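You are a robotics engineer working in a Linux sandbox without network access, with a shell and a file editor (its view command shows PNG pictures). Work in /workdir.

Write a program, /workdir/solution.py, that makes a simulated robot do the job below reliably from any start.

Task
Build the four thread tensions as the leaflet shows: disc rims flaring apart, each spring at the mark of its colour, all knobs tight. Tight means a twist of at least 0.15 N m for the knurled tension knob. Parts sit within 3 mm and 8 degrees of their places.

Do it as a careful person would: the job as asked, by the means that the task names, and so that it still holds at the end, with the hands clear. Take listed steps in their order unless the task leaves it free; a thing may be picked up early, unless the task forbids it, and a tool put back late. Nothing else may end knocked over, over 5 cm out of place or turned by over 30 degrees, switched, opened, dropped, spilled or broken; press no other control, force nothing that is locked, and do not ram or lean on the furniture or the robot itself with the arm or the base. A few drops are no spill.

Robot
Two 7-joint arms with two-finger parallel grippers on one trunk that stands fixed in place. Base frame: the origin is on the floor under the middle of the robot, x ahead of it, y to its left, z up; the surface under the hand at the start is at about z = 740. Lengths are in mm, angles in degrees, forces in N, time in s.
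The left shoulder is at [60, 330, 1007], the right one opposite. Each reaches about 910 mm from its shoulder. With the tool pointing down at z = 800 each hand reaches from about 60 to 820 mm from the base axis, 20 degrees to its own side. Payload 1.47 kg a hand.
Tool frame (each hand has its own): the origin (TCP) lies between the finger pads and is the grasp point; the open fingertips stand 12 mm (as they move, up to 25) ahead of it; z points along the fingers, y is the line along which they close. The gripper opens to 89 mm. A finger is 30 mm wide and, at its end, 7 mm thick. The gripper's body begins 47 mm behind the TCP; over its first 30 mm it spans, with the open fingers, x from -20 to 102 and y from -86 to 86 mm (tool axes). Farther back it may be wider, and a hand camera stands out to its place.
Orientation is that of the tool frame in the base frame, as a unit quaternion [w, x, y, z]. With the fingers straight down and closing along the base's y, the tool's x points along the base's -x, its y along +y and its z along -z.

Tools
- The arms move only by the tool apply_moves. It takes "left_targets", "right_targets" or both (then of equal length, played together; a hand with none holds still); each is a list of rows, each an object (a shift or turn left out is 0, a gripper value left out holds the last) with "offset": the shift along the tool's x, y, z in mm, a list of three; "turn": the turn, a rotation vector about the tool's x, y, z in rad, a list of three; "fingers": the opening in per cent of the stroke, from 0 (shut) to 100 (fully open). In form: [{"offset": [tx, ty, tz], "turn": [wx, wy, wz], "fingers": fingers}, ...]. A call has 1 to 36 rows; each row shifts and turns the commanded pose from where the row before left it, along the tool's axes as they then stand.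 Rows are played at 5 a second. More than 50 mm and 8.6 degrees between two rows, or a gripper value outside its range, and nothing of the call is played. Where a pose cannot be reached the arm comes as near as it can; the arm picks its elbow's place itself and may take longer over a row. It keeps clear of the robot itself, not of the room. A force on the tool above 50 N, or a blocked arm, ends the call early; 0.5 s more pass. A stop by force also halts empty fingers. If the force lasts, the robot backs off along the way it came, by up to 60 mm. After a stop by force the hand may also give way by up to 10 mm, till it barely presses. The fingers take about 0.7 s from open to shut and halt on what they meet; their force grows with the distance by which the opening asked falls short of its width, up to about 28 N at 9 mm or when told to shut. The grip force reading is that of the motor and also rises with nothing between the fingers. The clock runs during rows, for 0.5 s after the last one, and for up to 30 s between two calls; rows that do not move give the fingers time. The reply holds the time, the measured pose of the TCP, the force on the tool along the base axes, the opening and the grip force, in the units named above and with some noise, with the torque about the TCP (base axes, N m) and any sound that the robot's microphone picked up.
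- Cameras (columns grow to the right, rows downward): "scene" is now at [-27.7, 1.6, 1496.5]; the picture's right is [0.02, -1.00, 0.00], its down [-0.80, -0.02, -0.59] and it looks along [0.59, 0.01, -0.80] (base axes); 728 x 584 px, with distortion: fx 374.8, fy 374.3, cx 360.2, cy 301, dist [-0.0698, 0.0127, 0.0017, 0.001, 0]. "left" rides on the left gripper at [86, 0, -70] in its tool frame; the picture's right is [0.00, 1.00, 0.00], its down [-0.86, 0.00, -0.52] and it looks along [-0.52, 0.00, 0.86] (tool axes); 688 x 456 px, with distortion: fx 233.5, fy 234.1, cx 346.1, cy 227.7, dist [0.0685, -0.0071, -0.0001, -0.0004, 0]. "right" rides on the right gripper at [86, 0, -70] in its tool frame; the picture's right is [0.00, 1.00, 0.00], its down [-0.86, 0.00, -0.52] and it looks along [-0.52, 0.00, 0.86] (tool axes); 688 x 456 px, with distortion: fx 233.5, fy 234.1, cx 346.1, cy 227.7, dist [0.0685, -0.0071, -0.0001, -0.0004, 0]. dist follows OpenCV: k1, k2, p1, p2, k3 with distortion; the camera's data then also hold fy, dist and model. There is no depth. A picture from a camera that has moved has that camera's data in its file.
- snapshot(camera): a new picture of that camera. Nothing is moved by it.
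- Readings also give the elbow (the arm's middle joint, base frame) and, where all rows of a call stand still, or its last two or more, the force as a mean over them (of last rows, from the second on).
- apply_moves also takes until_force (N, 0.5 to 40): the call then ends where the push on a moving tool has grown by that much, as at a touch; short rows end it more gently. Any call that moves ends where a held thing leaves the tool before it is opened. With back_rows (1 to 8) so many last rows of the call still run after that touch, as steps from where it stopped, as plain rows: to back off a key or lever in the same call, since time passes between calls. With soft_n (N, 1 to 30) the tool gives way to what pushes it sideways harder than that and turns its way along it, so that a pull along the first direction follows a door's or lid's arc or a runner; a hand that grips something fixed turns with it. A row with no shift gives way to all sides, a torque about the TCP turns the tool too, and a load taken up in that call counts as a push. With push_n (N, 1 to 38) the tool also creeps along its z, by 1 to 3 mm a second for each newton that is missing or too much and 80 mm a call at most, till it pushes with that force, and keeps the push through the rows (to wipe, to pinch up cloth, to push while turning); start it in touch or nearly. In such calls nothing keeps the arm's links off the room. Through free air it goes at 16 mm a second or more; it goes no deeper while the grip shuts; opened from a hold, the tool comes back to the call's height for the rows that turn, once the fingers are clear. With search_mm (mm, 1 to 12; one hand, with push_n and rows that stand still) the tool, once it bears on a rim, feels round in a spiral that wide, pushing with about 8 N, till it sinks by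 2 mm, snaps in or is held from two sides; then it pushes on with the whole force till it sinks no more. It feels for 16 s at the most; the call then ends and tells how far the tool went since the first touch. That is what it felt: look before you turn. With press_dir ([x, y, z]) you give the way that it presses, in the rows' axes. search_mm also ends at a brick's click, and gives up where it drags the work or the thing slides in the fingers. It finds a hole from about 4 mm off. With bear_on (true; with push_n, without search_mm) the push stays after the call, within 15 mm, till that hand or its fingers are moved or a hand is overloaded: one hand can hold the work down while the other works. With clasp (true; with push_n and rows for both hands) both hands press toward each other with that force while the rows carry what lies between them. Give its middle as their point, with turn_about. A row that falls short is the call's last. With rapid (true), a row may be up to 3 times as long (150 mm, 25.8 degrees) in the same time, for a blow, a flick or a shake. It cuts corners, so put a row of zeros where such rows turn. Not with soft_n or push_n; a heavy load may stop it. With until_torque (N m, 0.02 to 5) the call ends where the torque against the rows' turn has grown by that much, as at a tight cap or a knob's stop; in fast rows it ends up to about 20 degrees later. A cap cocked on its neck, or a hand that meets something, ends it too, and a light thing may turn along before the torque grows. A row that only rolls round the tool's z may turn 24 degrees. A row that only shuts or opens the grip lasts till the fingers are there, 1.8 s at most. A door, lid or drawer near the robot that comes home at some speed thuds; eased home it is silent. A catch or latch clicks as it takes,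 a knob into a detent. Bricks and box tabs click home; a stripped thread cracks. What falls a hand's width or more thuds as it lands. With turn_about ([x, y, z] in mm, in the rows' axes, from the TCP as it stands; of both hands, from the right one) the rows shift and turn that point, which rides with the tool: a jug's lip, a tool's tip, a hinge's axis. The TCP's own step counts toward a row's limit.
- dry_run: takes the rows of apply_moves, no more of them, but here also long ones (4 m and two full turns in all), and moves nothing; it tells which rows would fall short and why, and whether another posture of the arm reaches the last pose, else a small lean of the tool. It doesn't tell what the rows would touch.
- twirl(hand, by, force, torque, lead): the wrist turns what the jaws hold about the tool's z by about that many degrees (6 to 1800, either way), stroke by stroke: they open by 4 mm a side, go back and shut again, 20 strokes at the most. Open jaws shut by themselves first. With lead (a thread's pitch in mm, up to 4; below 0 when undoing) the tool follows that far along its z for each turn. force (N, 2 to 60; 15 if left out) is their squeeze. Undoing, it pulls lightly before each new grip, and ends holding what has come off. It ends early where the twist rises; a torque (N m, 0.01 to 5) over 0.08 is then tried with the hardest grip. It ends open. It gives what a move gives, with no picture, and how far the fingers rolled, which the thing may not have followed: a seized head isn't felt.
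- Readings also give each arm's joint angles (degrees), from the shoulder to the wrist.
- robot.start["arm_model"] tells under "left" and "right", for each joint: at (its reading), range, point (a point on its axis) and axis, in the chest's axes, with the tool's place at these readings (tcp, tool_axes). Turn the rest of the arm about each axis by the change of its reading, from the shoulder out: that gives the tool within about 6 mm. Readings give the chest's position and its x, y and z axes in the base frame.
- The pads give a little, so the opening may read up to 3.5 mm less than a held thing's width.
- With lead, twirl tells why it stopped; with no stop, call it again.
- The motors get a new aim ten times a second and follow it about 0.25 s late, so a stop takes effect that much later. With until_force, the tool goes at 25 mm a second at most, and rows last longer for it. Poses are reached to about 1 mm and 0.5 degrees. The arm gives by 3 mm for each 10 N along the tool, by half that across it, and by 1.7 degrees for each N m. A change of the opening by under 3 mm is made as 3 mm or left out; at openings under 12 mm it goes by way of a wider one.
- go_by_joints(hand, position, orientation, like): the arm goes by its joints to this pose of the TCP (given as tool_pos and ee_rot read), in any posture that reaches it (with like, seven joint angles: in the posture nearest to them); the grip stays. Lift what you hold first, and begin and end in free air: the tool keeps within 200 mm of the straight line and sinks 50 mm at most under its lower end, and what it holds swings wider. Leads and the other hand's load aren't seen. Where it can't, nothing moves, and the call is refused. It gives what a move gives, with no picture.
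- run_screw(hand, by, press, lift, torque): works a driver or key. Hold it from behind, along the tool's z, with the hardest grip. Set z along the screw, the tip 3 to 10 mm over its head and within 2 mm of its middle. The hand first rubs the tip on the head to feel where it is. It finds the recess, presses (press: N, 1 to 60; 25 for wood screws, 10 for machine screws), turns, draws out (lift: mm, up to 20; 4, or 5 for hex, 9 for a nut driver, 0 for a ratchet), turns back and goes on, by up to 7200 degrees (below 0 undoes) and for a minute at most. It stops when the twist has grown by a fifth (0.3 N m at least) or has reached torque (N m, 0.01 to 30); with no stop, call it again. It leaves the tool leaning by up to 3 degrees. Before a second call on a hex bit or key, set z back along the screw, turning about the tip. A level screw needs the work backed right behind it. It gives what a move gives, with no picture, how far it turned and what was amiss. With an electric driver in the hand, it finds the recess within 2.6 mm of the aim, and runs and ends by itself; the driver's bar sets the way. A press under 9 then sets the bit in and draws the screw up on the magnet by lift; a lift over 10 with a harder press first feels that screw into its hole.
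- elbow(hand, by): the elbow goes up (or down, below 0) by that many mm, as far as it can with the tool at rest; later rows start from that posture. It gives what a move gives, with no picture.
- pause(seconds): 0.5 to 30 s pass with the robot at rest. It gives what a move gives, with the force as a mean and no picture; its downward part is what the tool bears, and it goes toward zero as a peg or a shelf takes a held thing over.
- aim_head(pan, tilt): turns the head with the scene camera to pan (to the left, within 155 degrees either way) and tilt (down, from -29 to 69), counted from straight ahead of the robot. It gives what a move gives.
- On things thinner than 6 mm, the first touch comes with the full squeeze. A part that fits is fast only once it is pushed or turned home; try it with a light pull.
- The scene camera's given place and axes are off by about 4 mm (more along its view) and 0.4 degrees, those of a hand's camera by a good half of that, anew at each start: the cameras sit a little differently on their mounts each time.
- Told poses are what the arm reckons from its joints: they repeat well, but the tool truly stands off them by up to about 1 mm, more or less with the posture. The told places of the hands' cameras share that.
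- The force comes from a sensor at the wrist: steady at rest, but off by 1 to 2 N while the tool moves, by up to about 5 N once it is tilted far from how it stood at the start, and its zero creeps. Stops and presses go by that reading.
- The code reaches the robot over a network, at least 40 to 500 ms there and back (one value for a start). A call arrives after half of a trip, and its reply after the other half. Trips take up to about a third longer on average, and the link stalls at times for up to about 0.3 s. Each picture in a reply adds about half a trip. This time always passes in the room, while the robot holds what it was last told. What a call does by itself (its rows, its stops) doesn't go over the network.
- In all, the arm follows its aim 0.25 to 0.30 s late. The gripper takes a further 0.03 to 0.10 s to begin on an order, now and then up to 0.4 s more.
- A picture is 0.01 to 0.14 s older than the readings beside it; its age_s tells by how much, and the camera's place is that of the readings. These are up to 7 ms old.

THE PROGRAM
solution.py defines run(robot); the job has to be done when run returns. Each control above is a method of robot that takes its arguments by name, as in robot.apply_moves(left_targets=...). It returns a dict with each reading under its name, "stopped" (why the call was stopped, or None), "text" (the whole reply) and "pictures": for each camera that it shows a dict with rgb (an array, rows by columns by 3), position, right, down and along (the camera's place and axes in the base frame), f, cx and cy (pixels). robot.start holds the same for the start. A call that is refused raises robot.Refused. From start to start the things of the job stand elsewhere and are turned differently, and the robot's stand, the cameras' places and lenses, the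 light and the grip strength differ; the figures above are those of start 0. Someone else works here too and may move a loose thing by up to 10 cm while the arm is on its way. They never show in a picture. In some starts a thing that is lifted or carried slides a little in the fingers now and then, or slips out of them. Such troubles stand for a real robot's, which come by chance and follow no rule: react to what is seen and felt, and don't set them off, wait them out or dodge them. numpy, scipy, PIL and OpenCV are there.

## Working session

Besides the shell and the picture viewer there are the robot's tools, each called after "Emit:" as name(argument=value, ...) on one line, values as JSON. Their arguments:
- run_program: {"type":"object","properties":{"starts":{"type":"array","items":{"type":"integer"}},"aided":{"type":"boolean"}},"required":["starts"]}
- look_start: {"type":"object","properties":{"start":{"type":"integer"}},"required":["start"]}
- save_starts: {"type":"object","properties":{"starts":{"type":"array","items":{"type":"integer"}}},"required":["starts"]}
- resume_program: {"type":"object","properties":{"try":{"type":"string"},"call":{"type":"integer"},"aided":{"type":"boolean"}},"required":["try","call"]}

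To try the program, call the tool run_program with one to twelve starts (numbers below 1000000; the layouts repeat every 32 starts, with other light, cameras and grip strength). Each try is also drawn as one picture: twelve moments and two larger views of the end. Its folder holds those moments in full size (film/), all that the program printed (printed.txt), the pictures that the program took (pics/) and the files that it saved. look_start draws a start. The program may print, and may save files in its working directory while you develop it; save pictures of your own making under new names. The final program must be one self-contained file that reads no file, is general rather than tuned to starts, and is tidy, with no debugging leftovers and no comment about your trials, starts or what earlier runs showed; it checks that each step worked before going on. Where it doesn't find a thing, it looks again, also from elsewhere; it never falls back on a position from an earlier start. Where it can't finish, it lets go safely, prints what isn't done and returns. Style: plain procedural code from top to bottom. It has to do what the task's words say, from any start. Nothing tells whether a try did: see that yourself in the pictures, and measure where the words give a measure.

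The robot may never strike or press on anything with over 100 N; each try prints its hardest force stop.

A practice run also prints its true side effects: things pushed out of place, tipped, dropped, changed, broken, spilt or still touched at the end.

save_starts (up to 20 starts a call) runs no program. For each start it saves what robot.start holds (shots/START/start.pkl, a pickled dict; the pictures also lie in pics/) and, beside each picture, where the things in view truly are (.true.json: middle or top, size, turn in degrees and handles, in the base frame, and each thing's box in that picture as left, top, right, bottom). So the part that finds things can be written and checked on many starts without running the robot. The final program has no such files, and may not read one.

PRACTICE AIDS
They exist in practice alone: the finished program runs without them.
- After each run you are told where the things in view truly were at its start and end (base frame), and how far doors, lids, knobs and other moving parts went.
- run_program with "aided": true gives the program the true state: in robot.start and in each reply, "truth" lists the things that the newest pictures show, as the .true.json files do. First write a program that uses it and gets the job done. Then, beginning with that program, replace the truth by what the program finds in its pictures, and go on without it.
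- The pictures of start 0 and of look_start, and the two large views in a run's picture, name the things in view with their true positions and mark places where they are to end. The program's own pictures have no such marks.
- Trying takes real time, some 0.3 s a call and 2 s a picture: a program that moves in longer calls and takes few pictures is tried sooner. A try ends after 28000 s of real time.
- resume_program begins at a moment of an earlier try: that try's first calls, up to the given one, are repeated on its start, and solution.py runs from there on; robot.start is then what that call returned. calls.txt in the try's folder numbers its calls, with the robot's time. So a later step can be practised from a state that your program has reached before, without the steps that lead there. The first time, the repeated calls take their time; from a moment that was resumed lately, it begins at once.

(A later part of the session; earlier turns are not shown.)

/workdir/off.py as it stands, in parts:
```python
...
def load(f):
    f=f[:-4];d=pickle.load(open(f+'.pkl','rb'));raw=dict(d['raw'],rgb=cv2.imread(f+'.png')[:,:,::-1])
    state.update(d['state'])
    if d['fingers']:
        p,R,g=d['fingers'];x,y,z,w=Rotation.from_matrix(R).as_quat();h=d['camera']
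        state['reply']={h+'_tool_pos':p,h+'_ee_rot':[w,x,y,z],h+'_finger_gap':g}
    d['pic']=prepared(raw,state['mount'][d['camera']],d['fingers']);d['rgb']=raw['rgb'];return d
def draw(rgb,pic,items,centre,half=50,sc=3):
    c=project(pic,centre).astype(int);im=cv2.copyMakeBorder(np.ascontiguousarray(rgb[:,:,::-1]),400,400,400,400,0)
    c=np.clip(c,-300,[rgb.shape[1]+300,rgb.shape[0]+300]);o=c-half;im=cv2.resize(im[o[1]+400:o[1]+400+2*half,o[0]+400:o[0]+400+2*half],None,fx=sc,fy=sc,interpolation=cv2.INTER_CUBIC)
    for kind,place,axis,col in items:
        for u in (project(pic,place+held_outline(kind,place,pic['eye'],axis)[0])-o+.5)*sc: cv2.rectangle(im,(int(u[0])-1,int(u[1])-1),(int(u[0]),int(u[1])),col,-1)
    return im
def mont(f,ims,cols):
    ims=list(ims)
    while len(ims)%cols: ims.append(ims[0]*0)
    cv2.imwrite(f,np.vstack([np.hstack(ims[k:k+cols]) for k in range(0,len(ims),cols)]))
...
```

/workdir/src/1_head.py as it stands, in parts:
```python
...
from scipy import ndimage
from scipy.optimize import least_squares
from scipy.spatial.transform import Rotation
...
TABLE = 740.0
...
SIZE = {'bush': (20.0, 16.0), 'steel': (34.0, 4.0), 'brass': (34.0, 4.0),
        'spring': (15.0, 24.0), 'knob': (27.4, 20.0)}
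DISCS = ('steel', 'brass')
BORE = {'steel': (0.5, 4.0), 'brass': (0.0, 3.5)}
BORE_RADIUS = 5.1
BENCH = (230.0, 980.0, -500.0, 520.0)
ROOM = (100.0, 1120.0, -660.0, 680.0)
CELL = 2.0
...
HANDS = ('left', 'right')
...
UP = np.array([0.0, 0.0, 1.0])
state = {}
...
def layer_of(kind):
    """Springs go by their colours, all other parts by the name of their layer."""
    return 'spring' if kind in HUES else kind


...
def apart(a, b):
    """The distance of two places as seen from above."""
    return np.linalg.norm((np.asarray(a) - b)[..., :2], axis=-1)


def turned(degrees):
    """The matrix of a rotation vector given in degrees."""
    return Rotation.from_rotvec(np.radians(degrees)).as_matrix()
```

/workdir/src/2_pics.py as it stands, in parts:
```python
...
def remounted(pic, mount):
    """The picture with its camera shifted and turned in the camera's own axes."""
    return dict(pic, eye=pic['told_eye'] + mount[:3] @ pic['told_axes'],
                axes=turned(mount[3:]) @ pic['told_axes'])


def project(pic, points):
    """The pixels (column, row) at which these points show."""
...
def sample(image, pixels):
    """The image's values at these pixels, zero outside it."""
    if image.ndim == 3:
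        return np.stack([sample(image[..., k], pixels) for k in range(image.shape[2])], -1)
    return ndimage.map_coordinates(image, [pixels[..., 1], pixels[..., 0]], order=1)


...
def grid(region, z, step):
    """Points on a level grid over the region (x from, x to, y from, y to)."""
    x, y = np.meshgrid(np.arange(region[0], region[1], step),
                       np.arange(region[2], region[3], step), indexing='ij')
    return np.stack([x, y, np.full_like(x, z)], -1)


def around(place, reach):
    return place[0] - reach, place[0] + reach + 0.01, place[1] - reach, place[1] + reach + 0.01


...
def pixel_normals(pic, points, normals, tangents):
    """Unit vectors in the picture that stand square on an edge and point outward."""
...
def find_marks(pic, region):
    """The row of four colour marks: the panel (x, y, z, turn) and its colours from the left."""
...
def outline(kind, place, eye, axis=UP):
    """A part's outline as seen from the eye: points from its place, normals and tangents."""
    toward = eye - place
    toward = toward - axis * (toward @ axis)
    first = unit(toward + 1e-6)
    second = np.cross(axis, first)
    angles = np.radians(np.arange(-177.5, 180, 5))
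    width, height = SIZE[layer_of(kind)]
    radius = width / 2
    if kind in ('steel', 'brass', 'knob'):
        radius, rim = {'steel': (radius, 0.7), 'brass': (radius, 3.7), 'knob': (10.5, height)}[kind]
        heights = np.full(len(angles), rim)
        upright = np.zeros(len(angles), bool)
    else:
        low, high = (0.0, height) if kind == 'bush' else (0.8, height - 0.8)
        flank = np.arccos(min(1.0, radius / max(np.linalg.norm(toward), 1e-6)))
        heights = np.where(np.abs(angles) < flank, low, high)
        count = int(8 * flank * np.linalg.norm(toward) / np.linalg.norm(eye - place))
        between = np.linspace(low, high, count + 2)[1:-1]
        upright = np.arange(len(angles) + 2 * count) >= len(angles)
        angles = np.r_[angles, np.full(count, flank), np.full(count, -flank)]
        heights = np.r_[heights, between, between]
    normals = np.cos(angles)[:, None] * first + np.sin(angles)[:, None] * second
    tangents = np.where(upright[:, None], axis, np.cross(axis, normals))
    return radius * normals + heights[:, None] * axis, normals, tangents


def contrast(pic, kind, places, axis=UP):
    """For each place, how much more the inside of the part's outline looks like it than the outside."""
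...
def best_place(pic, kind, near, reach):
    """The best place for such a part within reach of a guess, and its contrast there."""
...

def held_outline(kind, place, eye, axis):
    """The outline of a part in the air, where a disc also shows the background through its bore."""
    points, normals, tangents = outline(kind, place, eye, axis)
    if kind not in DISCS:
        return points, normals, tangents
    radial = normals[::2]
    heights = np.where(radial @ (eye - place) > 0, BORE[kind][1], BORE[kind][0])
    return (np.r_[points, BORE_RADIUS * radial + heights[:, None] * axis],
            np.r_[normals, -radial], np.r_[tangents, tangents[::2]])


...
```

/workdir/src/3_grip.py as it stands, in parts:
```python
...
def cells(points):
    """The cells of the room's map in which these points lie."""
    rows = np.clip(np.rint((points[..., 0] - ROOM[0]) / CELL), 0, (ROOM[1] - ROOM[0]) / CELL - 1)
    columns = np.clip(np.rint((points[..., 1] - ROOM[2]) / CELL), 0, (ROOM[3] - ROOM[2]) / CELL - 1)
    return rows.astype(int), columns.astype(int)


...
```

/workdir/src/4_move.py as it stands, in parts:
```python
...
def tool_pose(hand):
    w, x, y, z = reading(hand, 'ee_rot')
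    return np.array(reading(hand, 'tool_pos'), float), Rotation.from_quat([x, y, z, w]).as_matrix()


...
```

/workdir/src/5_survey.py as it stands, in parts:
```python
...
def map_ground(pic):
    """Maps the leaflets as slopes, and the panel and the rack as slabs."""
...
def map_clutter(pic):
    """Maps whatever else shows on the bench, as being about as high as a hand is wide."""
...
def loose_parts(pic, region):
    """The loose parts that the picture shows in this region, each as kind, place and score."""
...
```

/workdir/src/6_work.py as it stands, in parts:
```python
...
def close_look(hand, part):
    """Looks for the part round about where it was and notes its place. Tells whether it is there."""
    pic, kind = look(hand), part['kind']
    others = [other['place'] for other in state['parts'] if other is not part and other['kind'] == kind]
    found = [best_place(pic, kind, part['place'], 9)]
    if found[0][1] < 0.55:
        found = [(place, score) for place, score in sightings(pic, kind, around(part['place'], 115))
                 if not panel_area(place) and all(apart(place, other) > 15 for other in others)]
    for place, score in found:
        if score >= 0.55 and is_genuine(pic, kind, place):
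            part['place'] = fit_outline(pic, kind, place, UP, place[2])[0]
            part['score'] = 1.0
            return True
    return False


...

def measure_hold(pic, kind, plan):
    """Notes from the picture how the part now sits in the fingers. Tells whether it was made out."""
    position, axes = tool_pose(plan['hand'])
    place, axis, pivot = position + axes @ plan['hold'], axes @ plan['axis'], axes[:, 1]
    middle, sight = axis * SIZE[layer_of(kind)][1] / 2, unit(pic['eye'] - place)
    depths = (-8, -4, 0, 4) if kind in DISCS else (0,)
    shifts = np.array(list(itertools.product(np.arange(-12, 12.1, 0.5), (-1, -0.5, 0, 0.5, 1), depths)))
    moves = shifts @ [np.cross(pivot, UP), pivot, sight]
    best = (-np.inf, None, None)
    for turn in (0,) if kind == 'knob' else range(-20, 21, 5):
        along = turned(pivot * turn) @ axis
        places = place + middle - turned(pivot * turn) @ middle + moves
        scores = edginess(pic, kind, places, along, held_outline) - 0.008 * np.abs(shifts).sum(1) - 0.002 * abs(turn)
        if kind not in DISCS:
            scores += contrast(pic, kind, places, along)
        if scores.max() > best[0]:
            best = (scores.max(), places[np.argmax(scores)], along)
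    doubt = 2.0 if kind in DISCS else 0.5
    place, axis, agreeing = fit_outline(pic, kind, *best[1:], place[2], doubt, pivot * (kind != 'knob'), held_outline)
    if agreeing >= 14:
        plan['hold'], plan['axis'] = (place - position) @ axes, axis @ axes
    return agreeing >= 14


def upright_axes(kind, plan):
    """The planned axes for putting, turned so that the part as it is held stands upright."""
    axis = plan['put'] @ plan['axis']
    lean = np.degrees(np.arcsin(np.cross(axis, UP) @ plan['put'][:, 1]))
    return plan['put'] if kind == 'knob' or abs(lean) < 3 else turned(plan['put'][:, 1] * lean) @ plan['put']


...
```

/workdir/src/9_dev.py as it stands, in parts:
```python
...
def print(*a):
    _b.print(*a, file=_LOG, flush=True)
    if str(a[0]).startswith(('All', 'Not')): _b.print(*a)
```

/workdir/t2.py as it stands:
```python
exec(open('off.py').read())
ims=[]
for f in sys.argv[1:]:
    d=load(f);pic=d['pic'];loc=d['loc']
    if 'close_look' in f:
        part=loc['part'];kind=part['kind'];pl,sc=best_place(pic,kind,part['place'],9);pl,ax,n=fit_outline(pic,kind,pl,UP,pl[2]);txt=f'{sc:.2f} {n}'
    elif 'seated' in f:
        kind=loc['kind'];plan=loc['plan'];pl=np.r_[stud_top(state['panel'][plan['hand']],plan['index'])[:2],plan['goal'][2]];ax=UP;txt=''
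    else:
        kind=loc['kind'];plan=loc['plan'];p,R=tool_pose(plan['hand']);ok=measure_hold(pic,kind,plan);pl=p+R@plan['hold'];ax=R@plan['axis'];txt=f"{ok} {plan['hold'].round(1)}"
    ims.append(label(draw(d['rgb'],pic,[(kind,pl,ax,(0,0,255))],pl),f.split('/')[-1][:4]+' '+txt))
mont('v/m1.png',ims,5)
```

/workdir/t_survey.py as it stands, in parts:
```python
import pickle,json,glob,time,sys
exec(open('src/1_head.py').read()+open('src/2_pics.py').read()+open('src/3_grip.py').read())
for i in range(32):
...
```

View /workdir/v/m1.png

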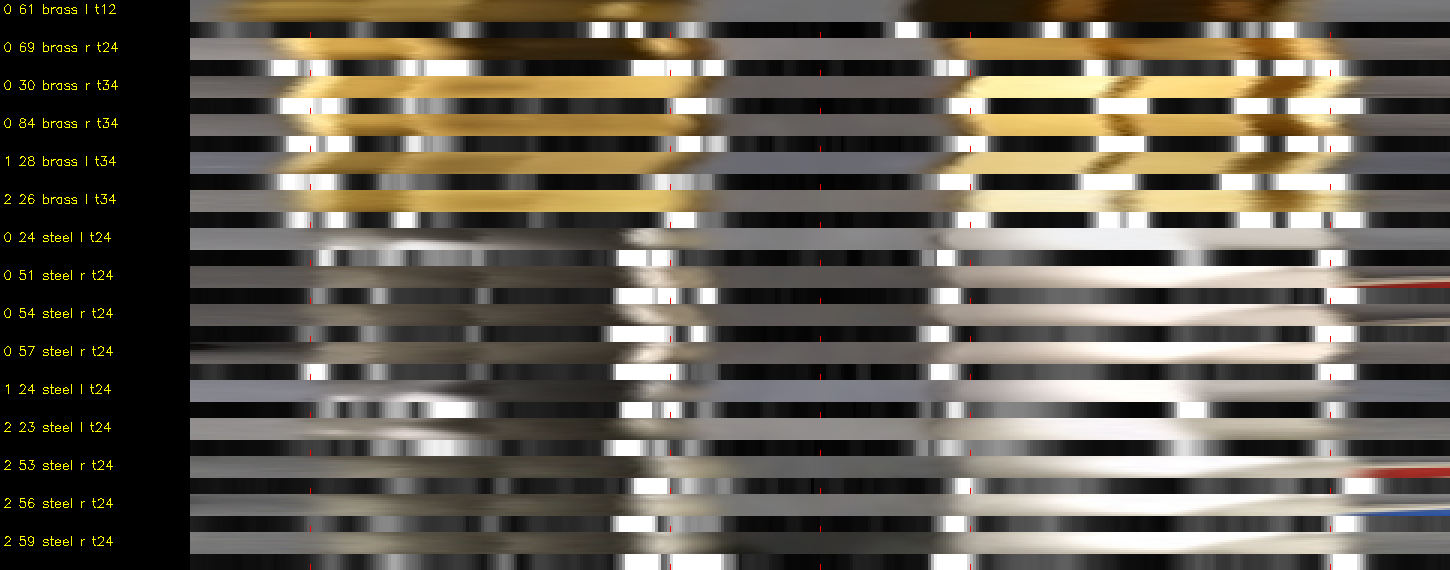

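```bash
cd /workdir; python3 - <<'EOF'
s=open('src/2_pics.py').read()
a=s.index("def held_outline")
s=s[:a]+'''def with_bore(kind, place, eye, axis):
    """The outline and, for a disc in the air, the edges of its bore as well."""
    points, normals, tangents = outline(kind, place, eye, axis)
    if kind not in DISCS:
        return points, normals, tangents
    radial, round_about = normals[::2], tangents[::2]
    far = radial @ (eye - place) < 0
    return (np.r_[points, BORE_RADIUS * radial + SIZE[kind][1] * axis, BORE_RADIUS * radial[far]],
            np.r_[normals, -radial, -radial[far]], np.r_[tangents, round_about, round_about[far]])


def edginess(pic, kind, places, axis=UP, shape=outline):
    """For each place, from 0 to 1, how strong an edge the picture has along the part's outline."""
    middle = places.reshape(-1, 3).mean(0)
    points, normals, tangents = shape(kind, middle, pic['eye'], axis)
    across = 0.8 * pixel_normals(pic, middle + points, normals, tangents)
    pixels = project(pic, places[..., None, :] + points)
    step = np.linalg.norm(sample(pic['rgb'], pixels + across) - sample(pic['rgb'], pixels - across), axis=-1)
    free = sample(pic['free'], pixels)
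    return np.sum(step / (step + 0.4) * free, -1) / np.maximum(free.sum(-1), 20)


def fit_outline(pics, kind, place, axis, shifts, pivots=(), shape=outline):
    """Moves a part along the shifts and turns it about the pivots until its outline lies on edges.

    Gives its place, its axis and the strength of those edges.
    """
    half = SIZE[layer_of(kind)][1] / 2
    shifts, pivots = np.reshape(shifts, (-1, 3)), np.reshape(pivots, (-1, 3))

    def posed(x):
        along = turned(6 * x[len(shifts):] @ pivots) @ axis
        return place + x[:len(shifts)] @ shifts + half * (axis - along), along

    def weakness(x):
        return 0.002 * x @ x - np.mean([edginess(pic, kind, *posed(x), shape) for pic in pics])

    count = len(shifts) + len(pivots)
    first = np.vstack([np.zeros(count), 0.6 * np.eye(count)]) - 0.15
    found = minimize(weakness, first[0], method='Nelder-Mead',
                     options={'initial_simplex': first, 'xatol': 0.03, 'fatol': 1e-3})
    return (*posed(found.x), -found.fun)

'''
a=s.index("    radius = width / 2\n    if kind in");b=s.index("    normals = np.cos(angles)[:, None] * first")
s=s[:a]+'''    radius = 10.5 if kind == 'knob' else width / 2
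    low, high = {'bush': (0.3, 15.7), 'steel': (0.0, 1.3), 'brass': (2.7, 4.0), 'spring': (0.8, 23.2),
                 'knob': (20.0, 20.0)}[layer_of(kind)]
    flank = np.arccos(min(1.0, radius / max(np.linalg.norm(toward), 1e-6)))
    count = int(0.35 * (high - low) * flank * np.linalg.norm(toward) / np.linalg.norm(eye - place))
    between = np.linspace(low, high, count + 2)[1:-1]
    heights = np.r_[np.where(np.abs(angles) < flank, low, high), between, between]
    upright = np.arange(len(heights)) >= len(angles)
    angles = np.r_[angles, np.full(count, flank), np.full(count, -flank)]
'''+s[b:]
s=s.replace("    width, height = SIZE[layer_of(kind)]\n    radius = 10.5 if kind == 'knob' else width / 2","    radius = 10.5 if kind == 'knob' else SIZE[layer_of(kind)][0] / 2")
open('src/2_pics.py','w').write(s)
s=open('src/1_head.py').read()
s=s.replace("BORE = {'steel': (0.5, 4.0), 'brass': (0.0, 3.5)}\n","").replace("import least_squares","import least_squares, minimize")
open('src/1_head.py','w').write(s)
s=open('src/6_work.py').read()
a=s.index("def measure_hold");b=s.index("def upright_axes")
s=s[:a]+'''def measure_hold(pic, kind, plan):
    """Notes from the picture how the part now sits in the fingers. Tells whether it was made out."""
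    position, axes = tool_pose(plan['hand'])
    place, axis, pivot = position + axes @ plan['hold'], axes @ plan['axis'], axes[:, 1]
    middle = axis * SIZE[layer_of(kind)][1] / 2
    ways = np.array([np.cross(UP, pivot), pivot])
    shifts = np.array(list(itertools.product(np.arange(-12, 12.1, 0.5), (-1, -0.5, 0, 0.5, 1))))
    best = (-np.inf, None, None)
    for turn in (0,) if kind == 'knob' else range(-20, 21, 5):
        along = turned(pivot * turn) @ axis
        places = place + middle - turned(pivot * turn) @ middle + shifts @ ways
        scores = edginess(pic, kind, places, along, with_bore) - 0.005 * np.abs(shifts).sum(1) - 0.002 * abs(turn)
        if kind not in DISCS:
            scores += 0.3 * contrast(pic, kind, places, along)
        if scores.max() > best[0]:
            best = (scores.max(), places[np.argmax(scores)], along)
    place, axis, strength = fit_outline([pic], kind, *best[1:], ways, () if kind == 'knob' else pivot, with_bore)
    plan['strength'] = strength
    if strength > 0.2:
        plan['hold'], plan['axis'] = (place - position) @ axes, axis @ axes
    return strength > 0.2


'''+s[b:]
s=s.replace("fit_outline(pic, kind, place, UP, place[2])[0]","fit_outline([pic], kind, place, UP, np.eye(3)[:2])[0]")
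open('src/6_work.py','w').write(s)
EOF
sed -i 's/held_outline/with_bore/' off.py; sed -i "s/fit_outline(pic,kind,pl,UP,pl\[2\])/fit_outline([pic],kind,pl,UP,np.eye(3)[:2])/; s/{sc:.2f} {n}/{sc:.2f} {n:.2f}/" t2.py
cat > t4.py <<'EOF'
exec(open('off.py').read())
import os
np.set_printoptions(precision=1,suppress=True,sign=' ',floatmode='fixed')
out=[]
for d0 in sys.argv[1:]:
  for f in sorted(glob.glob(d0+'/p*thread_on_*.png')):
    n=int(os.path.basename(f)[1:4]);c=glob.glob(f'{d0}/p{n-1:03d}_close*png')
    if not c: continue
    d=load(c[0]);part=d['loc']['part'];kind=part['kind'];pl,sc=best_place(d['pic'],kind,part['place'],9)
    if sc<.55: continue
    a=fit_outline([d['pic']],kind,pl,UP,np.eye(3)[:2])
    T=[t for t in d['truth'] if layer_of(kind) in t['name'] and apart(t['centre'],pl)<5]
    R0=d['fingers'][1];e0=(a[0]-T[0]['centre'])*[1,1,0] if T else None
    d=load(f);pic=d['pic'];plan=d['loc']['plan'];p,R=tool_pose(plan['hand']);h0=plan['hold'].copy()
    t=time.time();measure_hold(pic,kind,plan);ah=np.cross(UP,R[:,1])
    mid=p+R@(plan['hold']+plan['axis']*SIZE[layer_of(kind)][1]/2)
    T=[t for t in d['truth'] if layer_of(kind) in t['name'] and np.linalg.norm(t['centre']-mid)<9]
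    base=np.r_[state['panel'][plan['hand']][:2],0]
    dh=R@(plan['hold']-h0)
    out.append((layer_of(kind),f"{d0[-2:]} {n:3d} {kind:6s} {plan['hand'][0]} t{plan['tilt']:2d} close {sc:.2f} {a[2]:.2f} hold {plan['strength']:.2f} d {np.array([dh@ah,dh@R[:,1]])} lean {np.degrees(np.arcsin(R@plan['axis']@ah)):4.1f} "+(f"e {np.array([(mid-T[0]['centre'])@ah,(mid-T[0]['centre'])[2]])} {T[0]['tilt']}" if T else '')))
for k,s in sorted(out): print(s)
EOF
python3 t4.py runs/012_start*
```

```text
t0  30 brass  r t34 close 0.94 0.61 hold 0.67 d [ 0.3 -0.8] lean  2.3 e [ 1.2  0.6] 1
t0  61 brass  l t12 close 0.82 0.72 hold 0.54 d [-1.0 -0.2] lean -1.0 e [-0.9 -0.5] 1
t0  69 brass  r t24 close 0.97 0.50 hold 0.54 d [ 0.6  0.2] lean -5.5 e [ 1.6  0.1] 0
t0  84 brass  r t34 close 0.93 0.57 hold 0.65 d [ 0.4  0.5] lean -0.8 e [ 0.5  1.0] 0
t1  28 brass  l t34 close 0.99 0.47 hold 0.68 d [-0.2 -1.0] lean  3.7 e [-0.5  0.4] 0
t2  26 brass  l t34 close 0.79 0.57 hold 0.64 d [ 0.2 -0.0] lean  5.2 e [-0.1  0.3] 1
t0  20 bush   l t24 close 0.69 0.58 hold 0.74 d [-0.4 -0.7] lean -0.3 e [ 0.6 -0.9] 0
t0  39 bush   r t24 close 0.85 0.59 hold 0.59 d [-0.4  0.4] lean -0.6 e [ 0.4 -0.6] 0
t0  42 bush   r t24 close 0.56 0.54 hold 0.60 d [ 0.0  0.3] lean  1.7 e [ 0.3 -0.5] 0
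t0  45 bush   r t34 close 0.87 0.58 hold 0.58 d [-2.5  0.2] lean 10.0 e [-0.8 -0.4] 0
t1  20 bush   l t24 close 0.76 0.58 hold 0.72 d [-0.1  0.5] lean  1.5 e [-0.5 -0.5] 1
t1  42 bush   l t12 close 0.86 0.65 hold 0.74 d [-0.7  0.3] lean  4.7 e [-0.2  0.4] 0
t1  48 bush   l t24 close 0.75 0.58 hold 0.65 d [ 0.2 -0.4] lean  1.2 e [-0.2  0.0] 0
t2  20 bush   l t24 close 0.71 0.53 hold 0.68 d [-0.1 -1.0] lean  2.5 e [-0.5 -0.7] 0
t2  37 bush   l t12 close 0.87 0.60 hold 0.73 d [-1.1 -0.3] lean  6.6 e [ 0.3 -0.3] 0
t2  43 bush   l t12 close 0.93 0.60 hold 0.68 d [-0.6 -0.8] lean  5.4 e [ 0.1 -0.3] 0
t2  49 bush   l t24 close 0.95 0.58 hold 0.71 d [ 0.0 -0.5] lean  2.7 e [-0.0  0.1] 0
t0  36 knob   l t 0 close 1.00 0.81 hold 0.64 d [-0.9  0.4] lean  0.2 
t0  97 knob   l t 0 close 1.00 0.81 hold 0.61 d [-1.4 -0.2] lean  0.1 e [-0.3 -0.2] 1
t0 100 knob   r t 0 close 0.99 0.78 hold 0.66 d [-0.5  0.2] lean  0.1 
t0 103 knob   r t 0 close 1.00 0.79 hold 0.65 d [ 0.3 -0.1] lean  0.2 
t1  39 knob   l t 0 close 0.99 0.79 hold 0.64 d [-0.1  0.0] lean  0.5 
t2  34 knob   l t 0 close 0.97 0.77 hold 0.58 d [-0.2 -0.3] lean -0.2 
t0  33 yellow l t24 close 1.00 0.50 hold 0.62 d [ 0.1 -0.1] lean  0.4 e [-0.1 -0.8] 0
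t0  87 green  l t24 close 0.99 0.40 hold 0.70 d [-2.0 -0.3] lean  1.6 e [-1.4 -0.5] 0
t0  91 red    l t24 close 1.00 0.48 hold 0.72 d [-0.9  0.1] lean  2.4 e [ 0.2  0.6] 0
t0  94 blue   l t24 close 0.97 0.43 hold 0.73 d [-1.2  0.6] lean  2.3 e [-0.3 -0.2] 0
t1  35 yellow l t24 close 1.00 0.50 hold 0.65 d [-0.8  0.0] lean  3.0 e [ 0.1 -0.5] 0
t2  30 yellow l t24 close 0.99 0.43 hold 0.63 d [-1.0  0.5] lean  3.2 e [-0.2  0.2] 0
t0  24 steel  l t24 close 0.83 0.63 hold 0.51 d [-0.3  0.5] lean -0.5 e [-0.4  0.3] 0
t0  51 steel  r t24 close 0.84 0.63 hold 0.49 d [-0.2  0.3] lean  0.3 e [-0.1 -0.1] 0
t0  54 steel  r t24 close 0.85 0.66 hold 0.51 d [-0.5  0.9] lean  1.0 e [-0.6 -0.3] 1
t0  57 steel  r t24 close 0.87 0.62 hold 0.50 d [-0.5 -0.4] lean  0.5 e [-0.4 -0.2] 0
t1  24 steel  l t24 close 0.84 0.59 hold 0.45 d [-0.0  0.1] lean -0.5 e [-0.2 -0.1] 1
t2  23 steel  l t24 close 0.88 0.52 hold 0.47 d [-0.5  0.5] lean  2.2 e [ 0.3 -0.1] 1
t2  53 steel  r t24 close 0.81 0.49 hold 0.42 d [ 0.3  0.4] lean  1.4 e [ 0.9 -0.6] 0
t2  56 steel  r t24 close 0.81 0.50 hold 0.45 d [-0.1  0.4] lean  0.5 e [ 0.6 -0.6] 1
t2  59 steel  r t24 close 0.81 0.51 hold 0.47 d [ 0.1  0.5] lean -0.6 e [ 0.5 -0.2] 0
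```

```bash
cd /workdir; python3 - <<'EOF'
exec(open('off.py').read())
ims=[]
for f in ['runs/012_start0/'+g for g in []]+sorted(glob.glob('runs/012_start0/p*survey*png'))[:2]+sorted(glob.glob('runs/012_start[12]/p*survey*png')):
    d=load(f);pic=d['pic']
    panel=np.mean([state['panel'][h] for h in HANDS],0);seen=find_marks(pic,around(panel,170))
    state['mount']['scene'][:3]+=pic['told_axes']@(panel-seen[0])[:3];pic=remounted(pic,state['mount']['scene']);state['panel']['scene']=panel
    map_ground(pic);state['parts']=loose_parts(pic,BENCH);map_clutter(pic)
    im=sample(d['rgb'].astype(float),project(pic,grid(ROOM,TABLE,CELL))).astype(np.uint8)[:,:,::-1].copy()
    for M,c in ((state['ground']>770,(0,0,255)),(state['wood'],(0,255,0)),(state['clutter']>741,(255,0,255))):
        cv2.drawContours(im,cv2.findContours(M.astype(np.uint8),cv2.RETR_LIST,cv2.CHAIN_APPROX_NONE)[0],-1,c,1)
    im=cv2.resize(im[::-1,::-1][60:440,70:560],None,fx=1.55,fy=1.55)
    for p in state['parts']:
        r,c=cells(p['place']);u,v=int((669-c-70)*1.55),int((509-r-60)*1.55)
        cv2.circle(im,(u,v),3,(0,255,255),1);cv2.putText(im,f"{p['kind'][:3]}{int(100*p['score'])}",(u+4,v+12),0,.35,(255,255,0),1)
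    ims.append(im)
mont('v/m1.png',ims,2)
EOF
```

```text
(no output)
```

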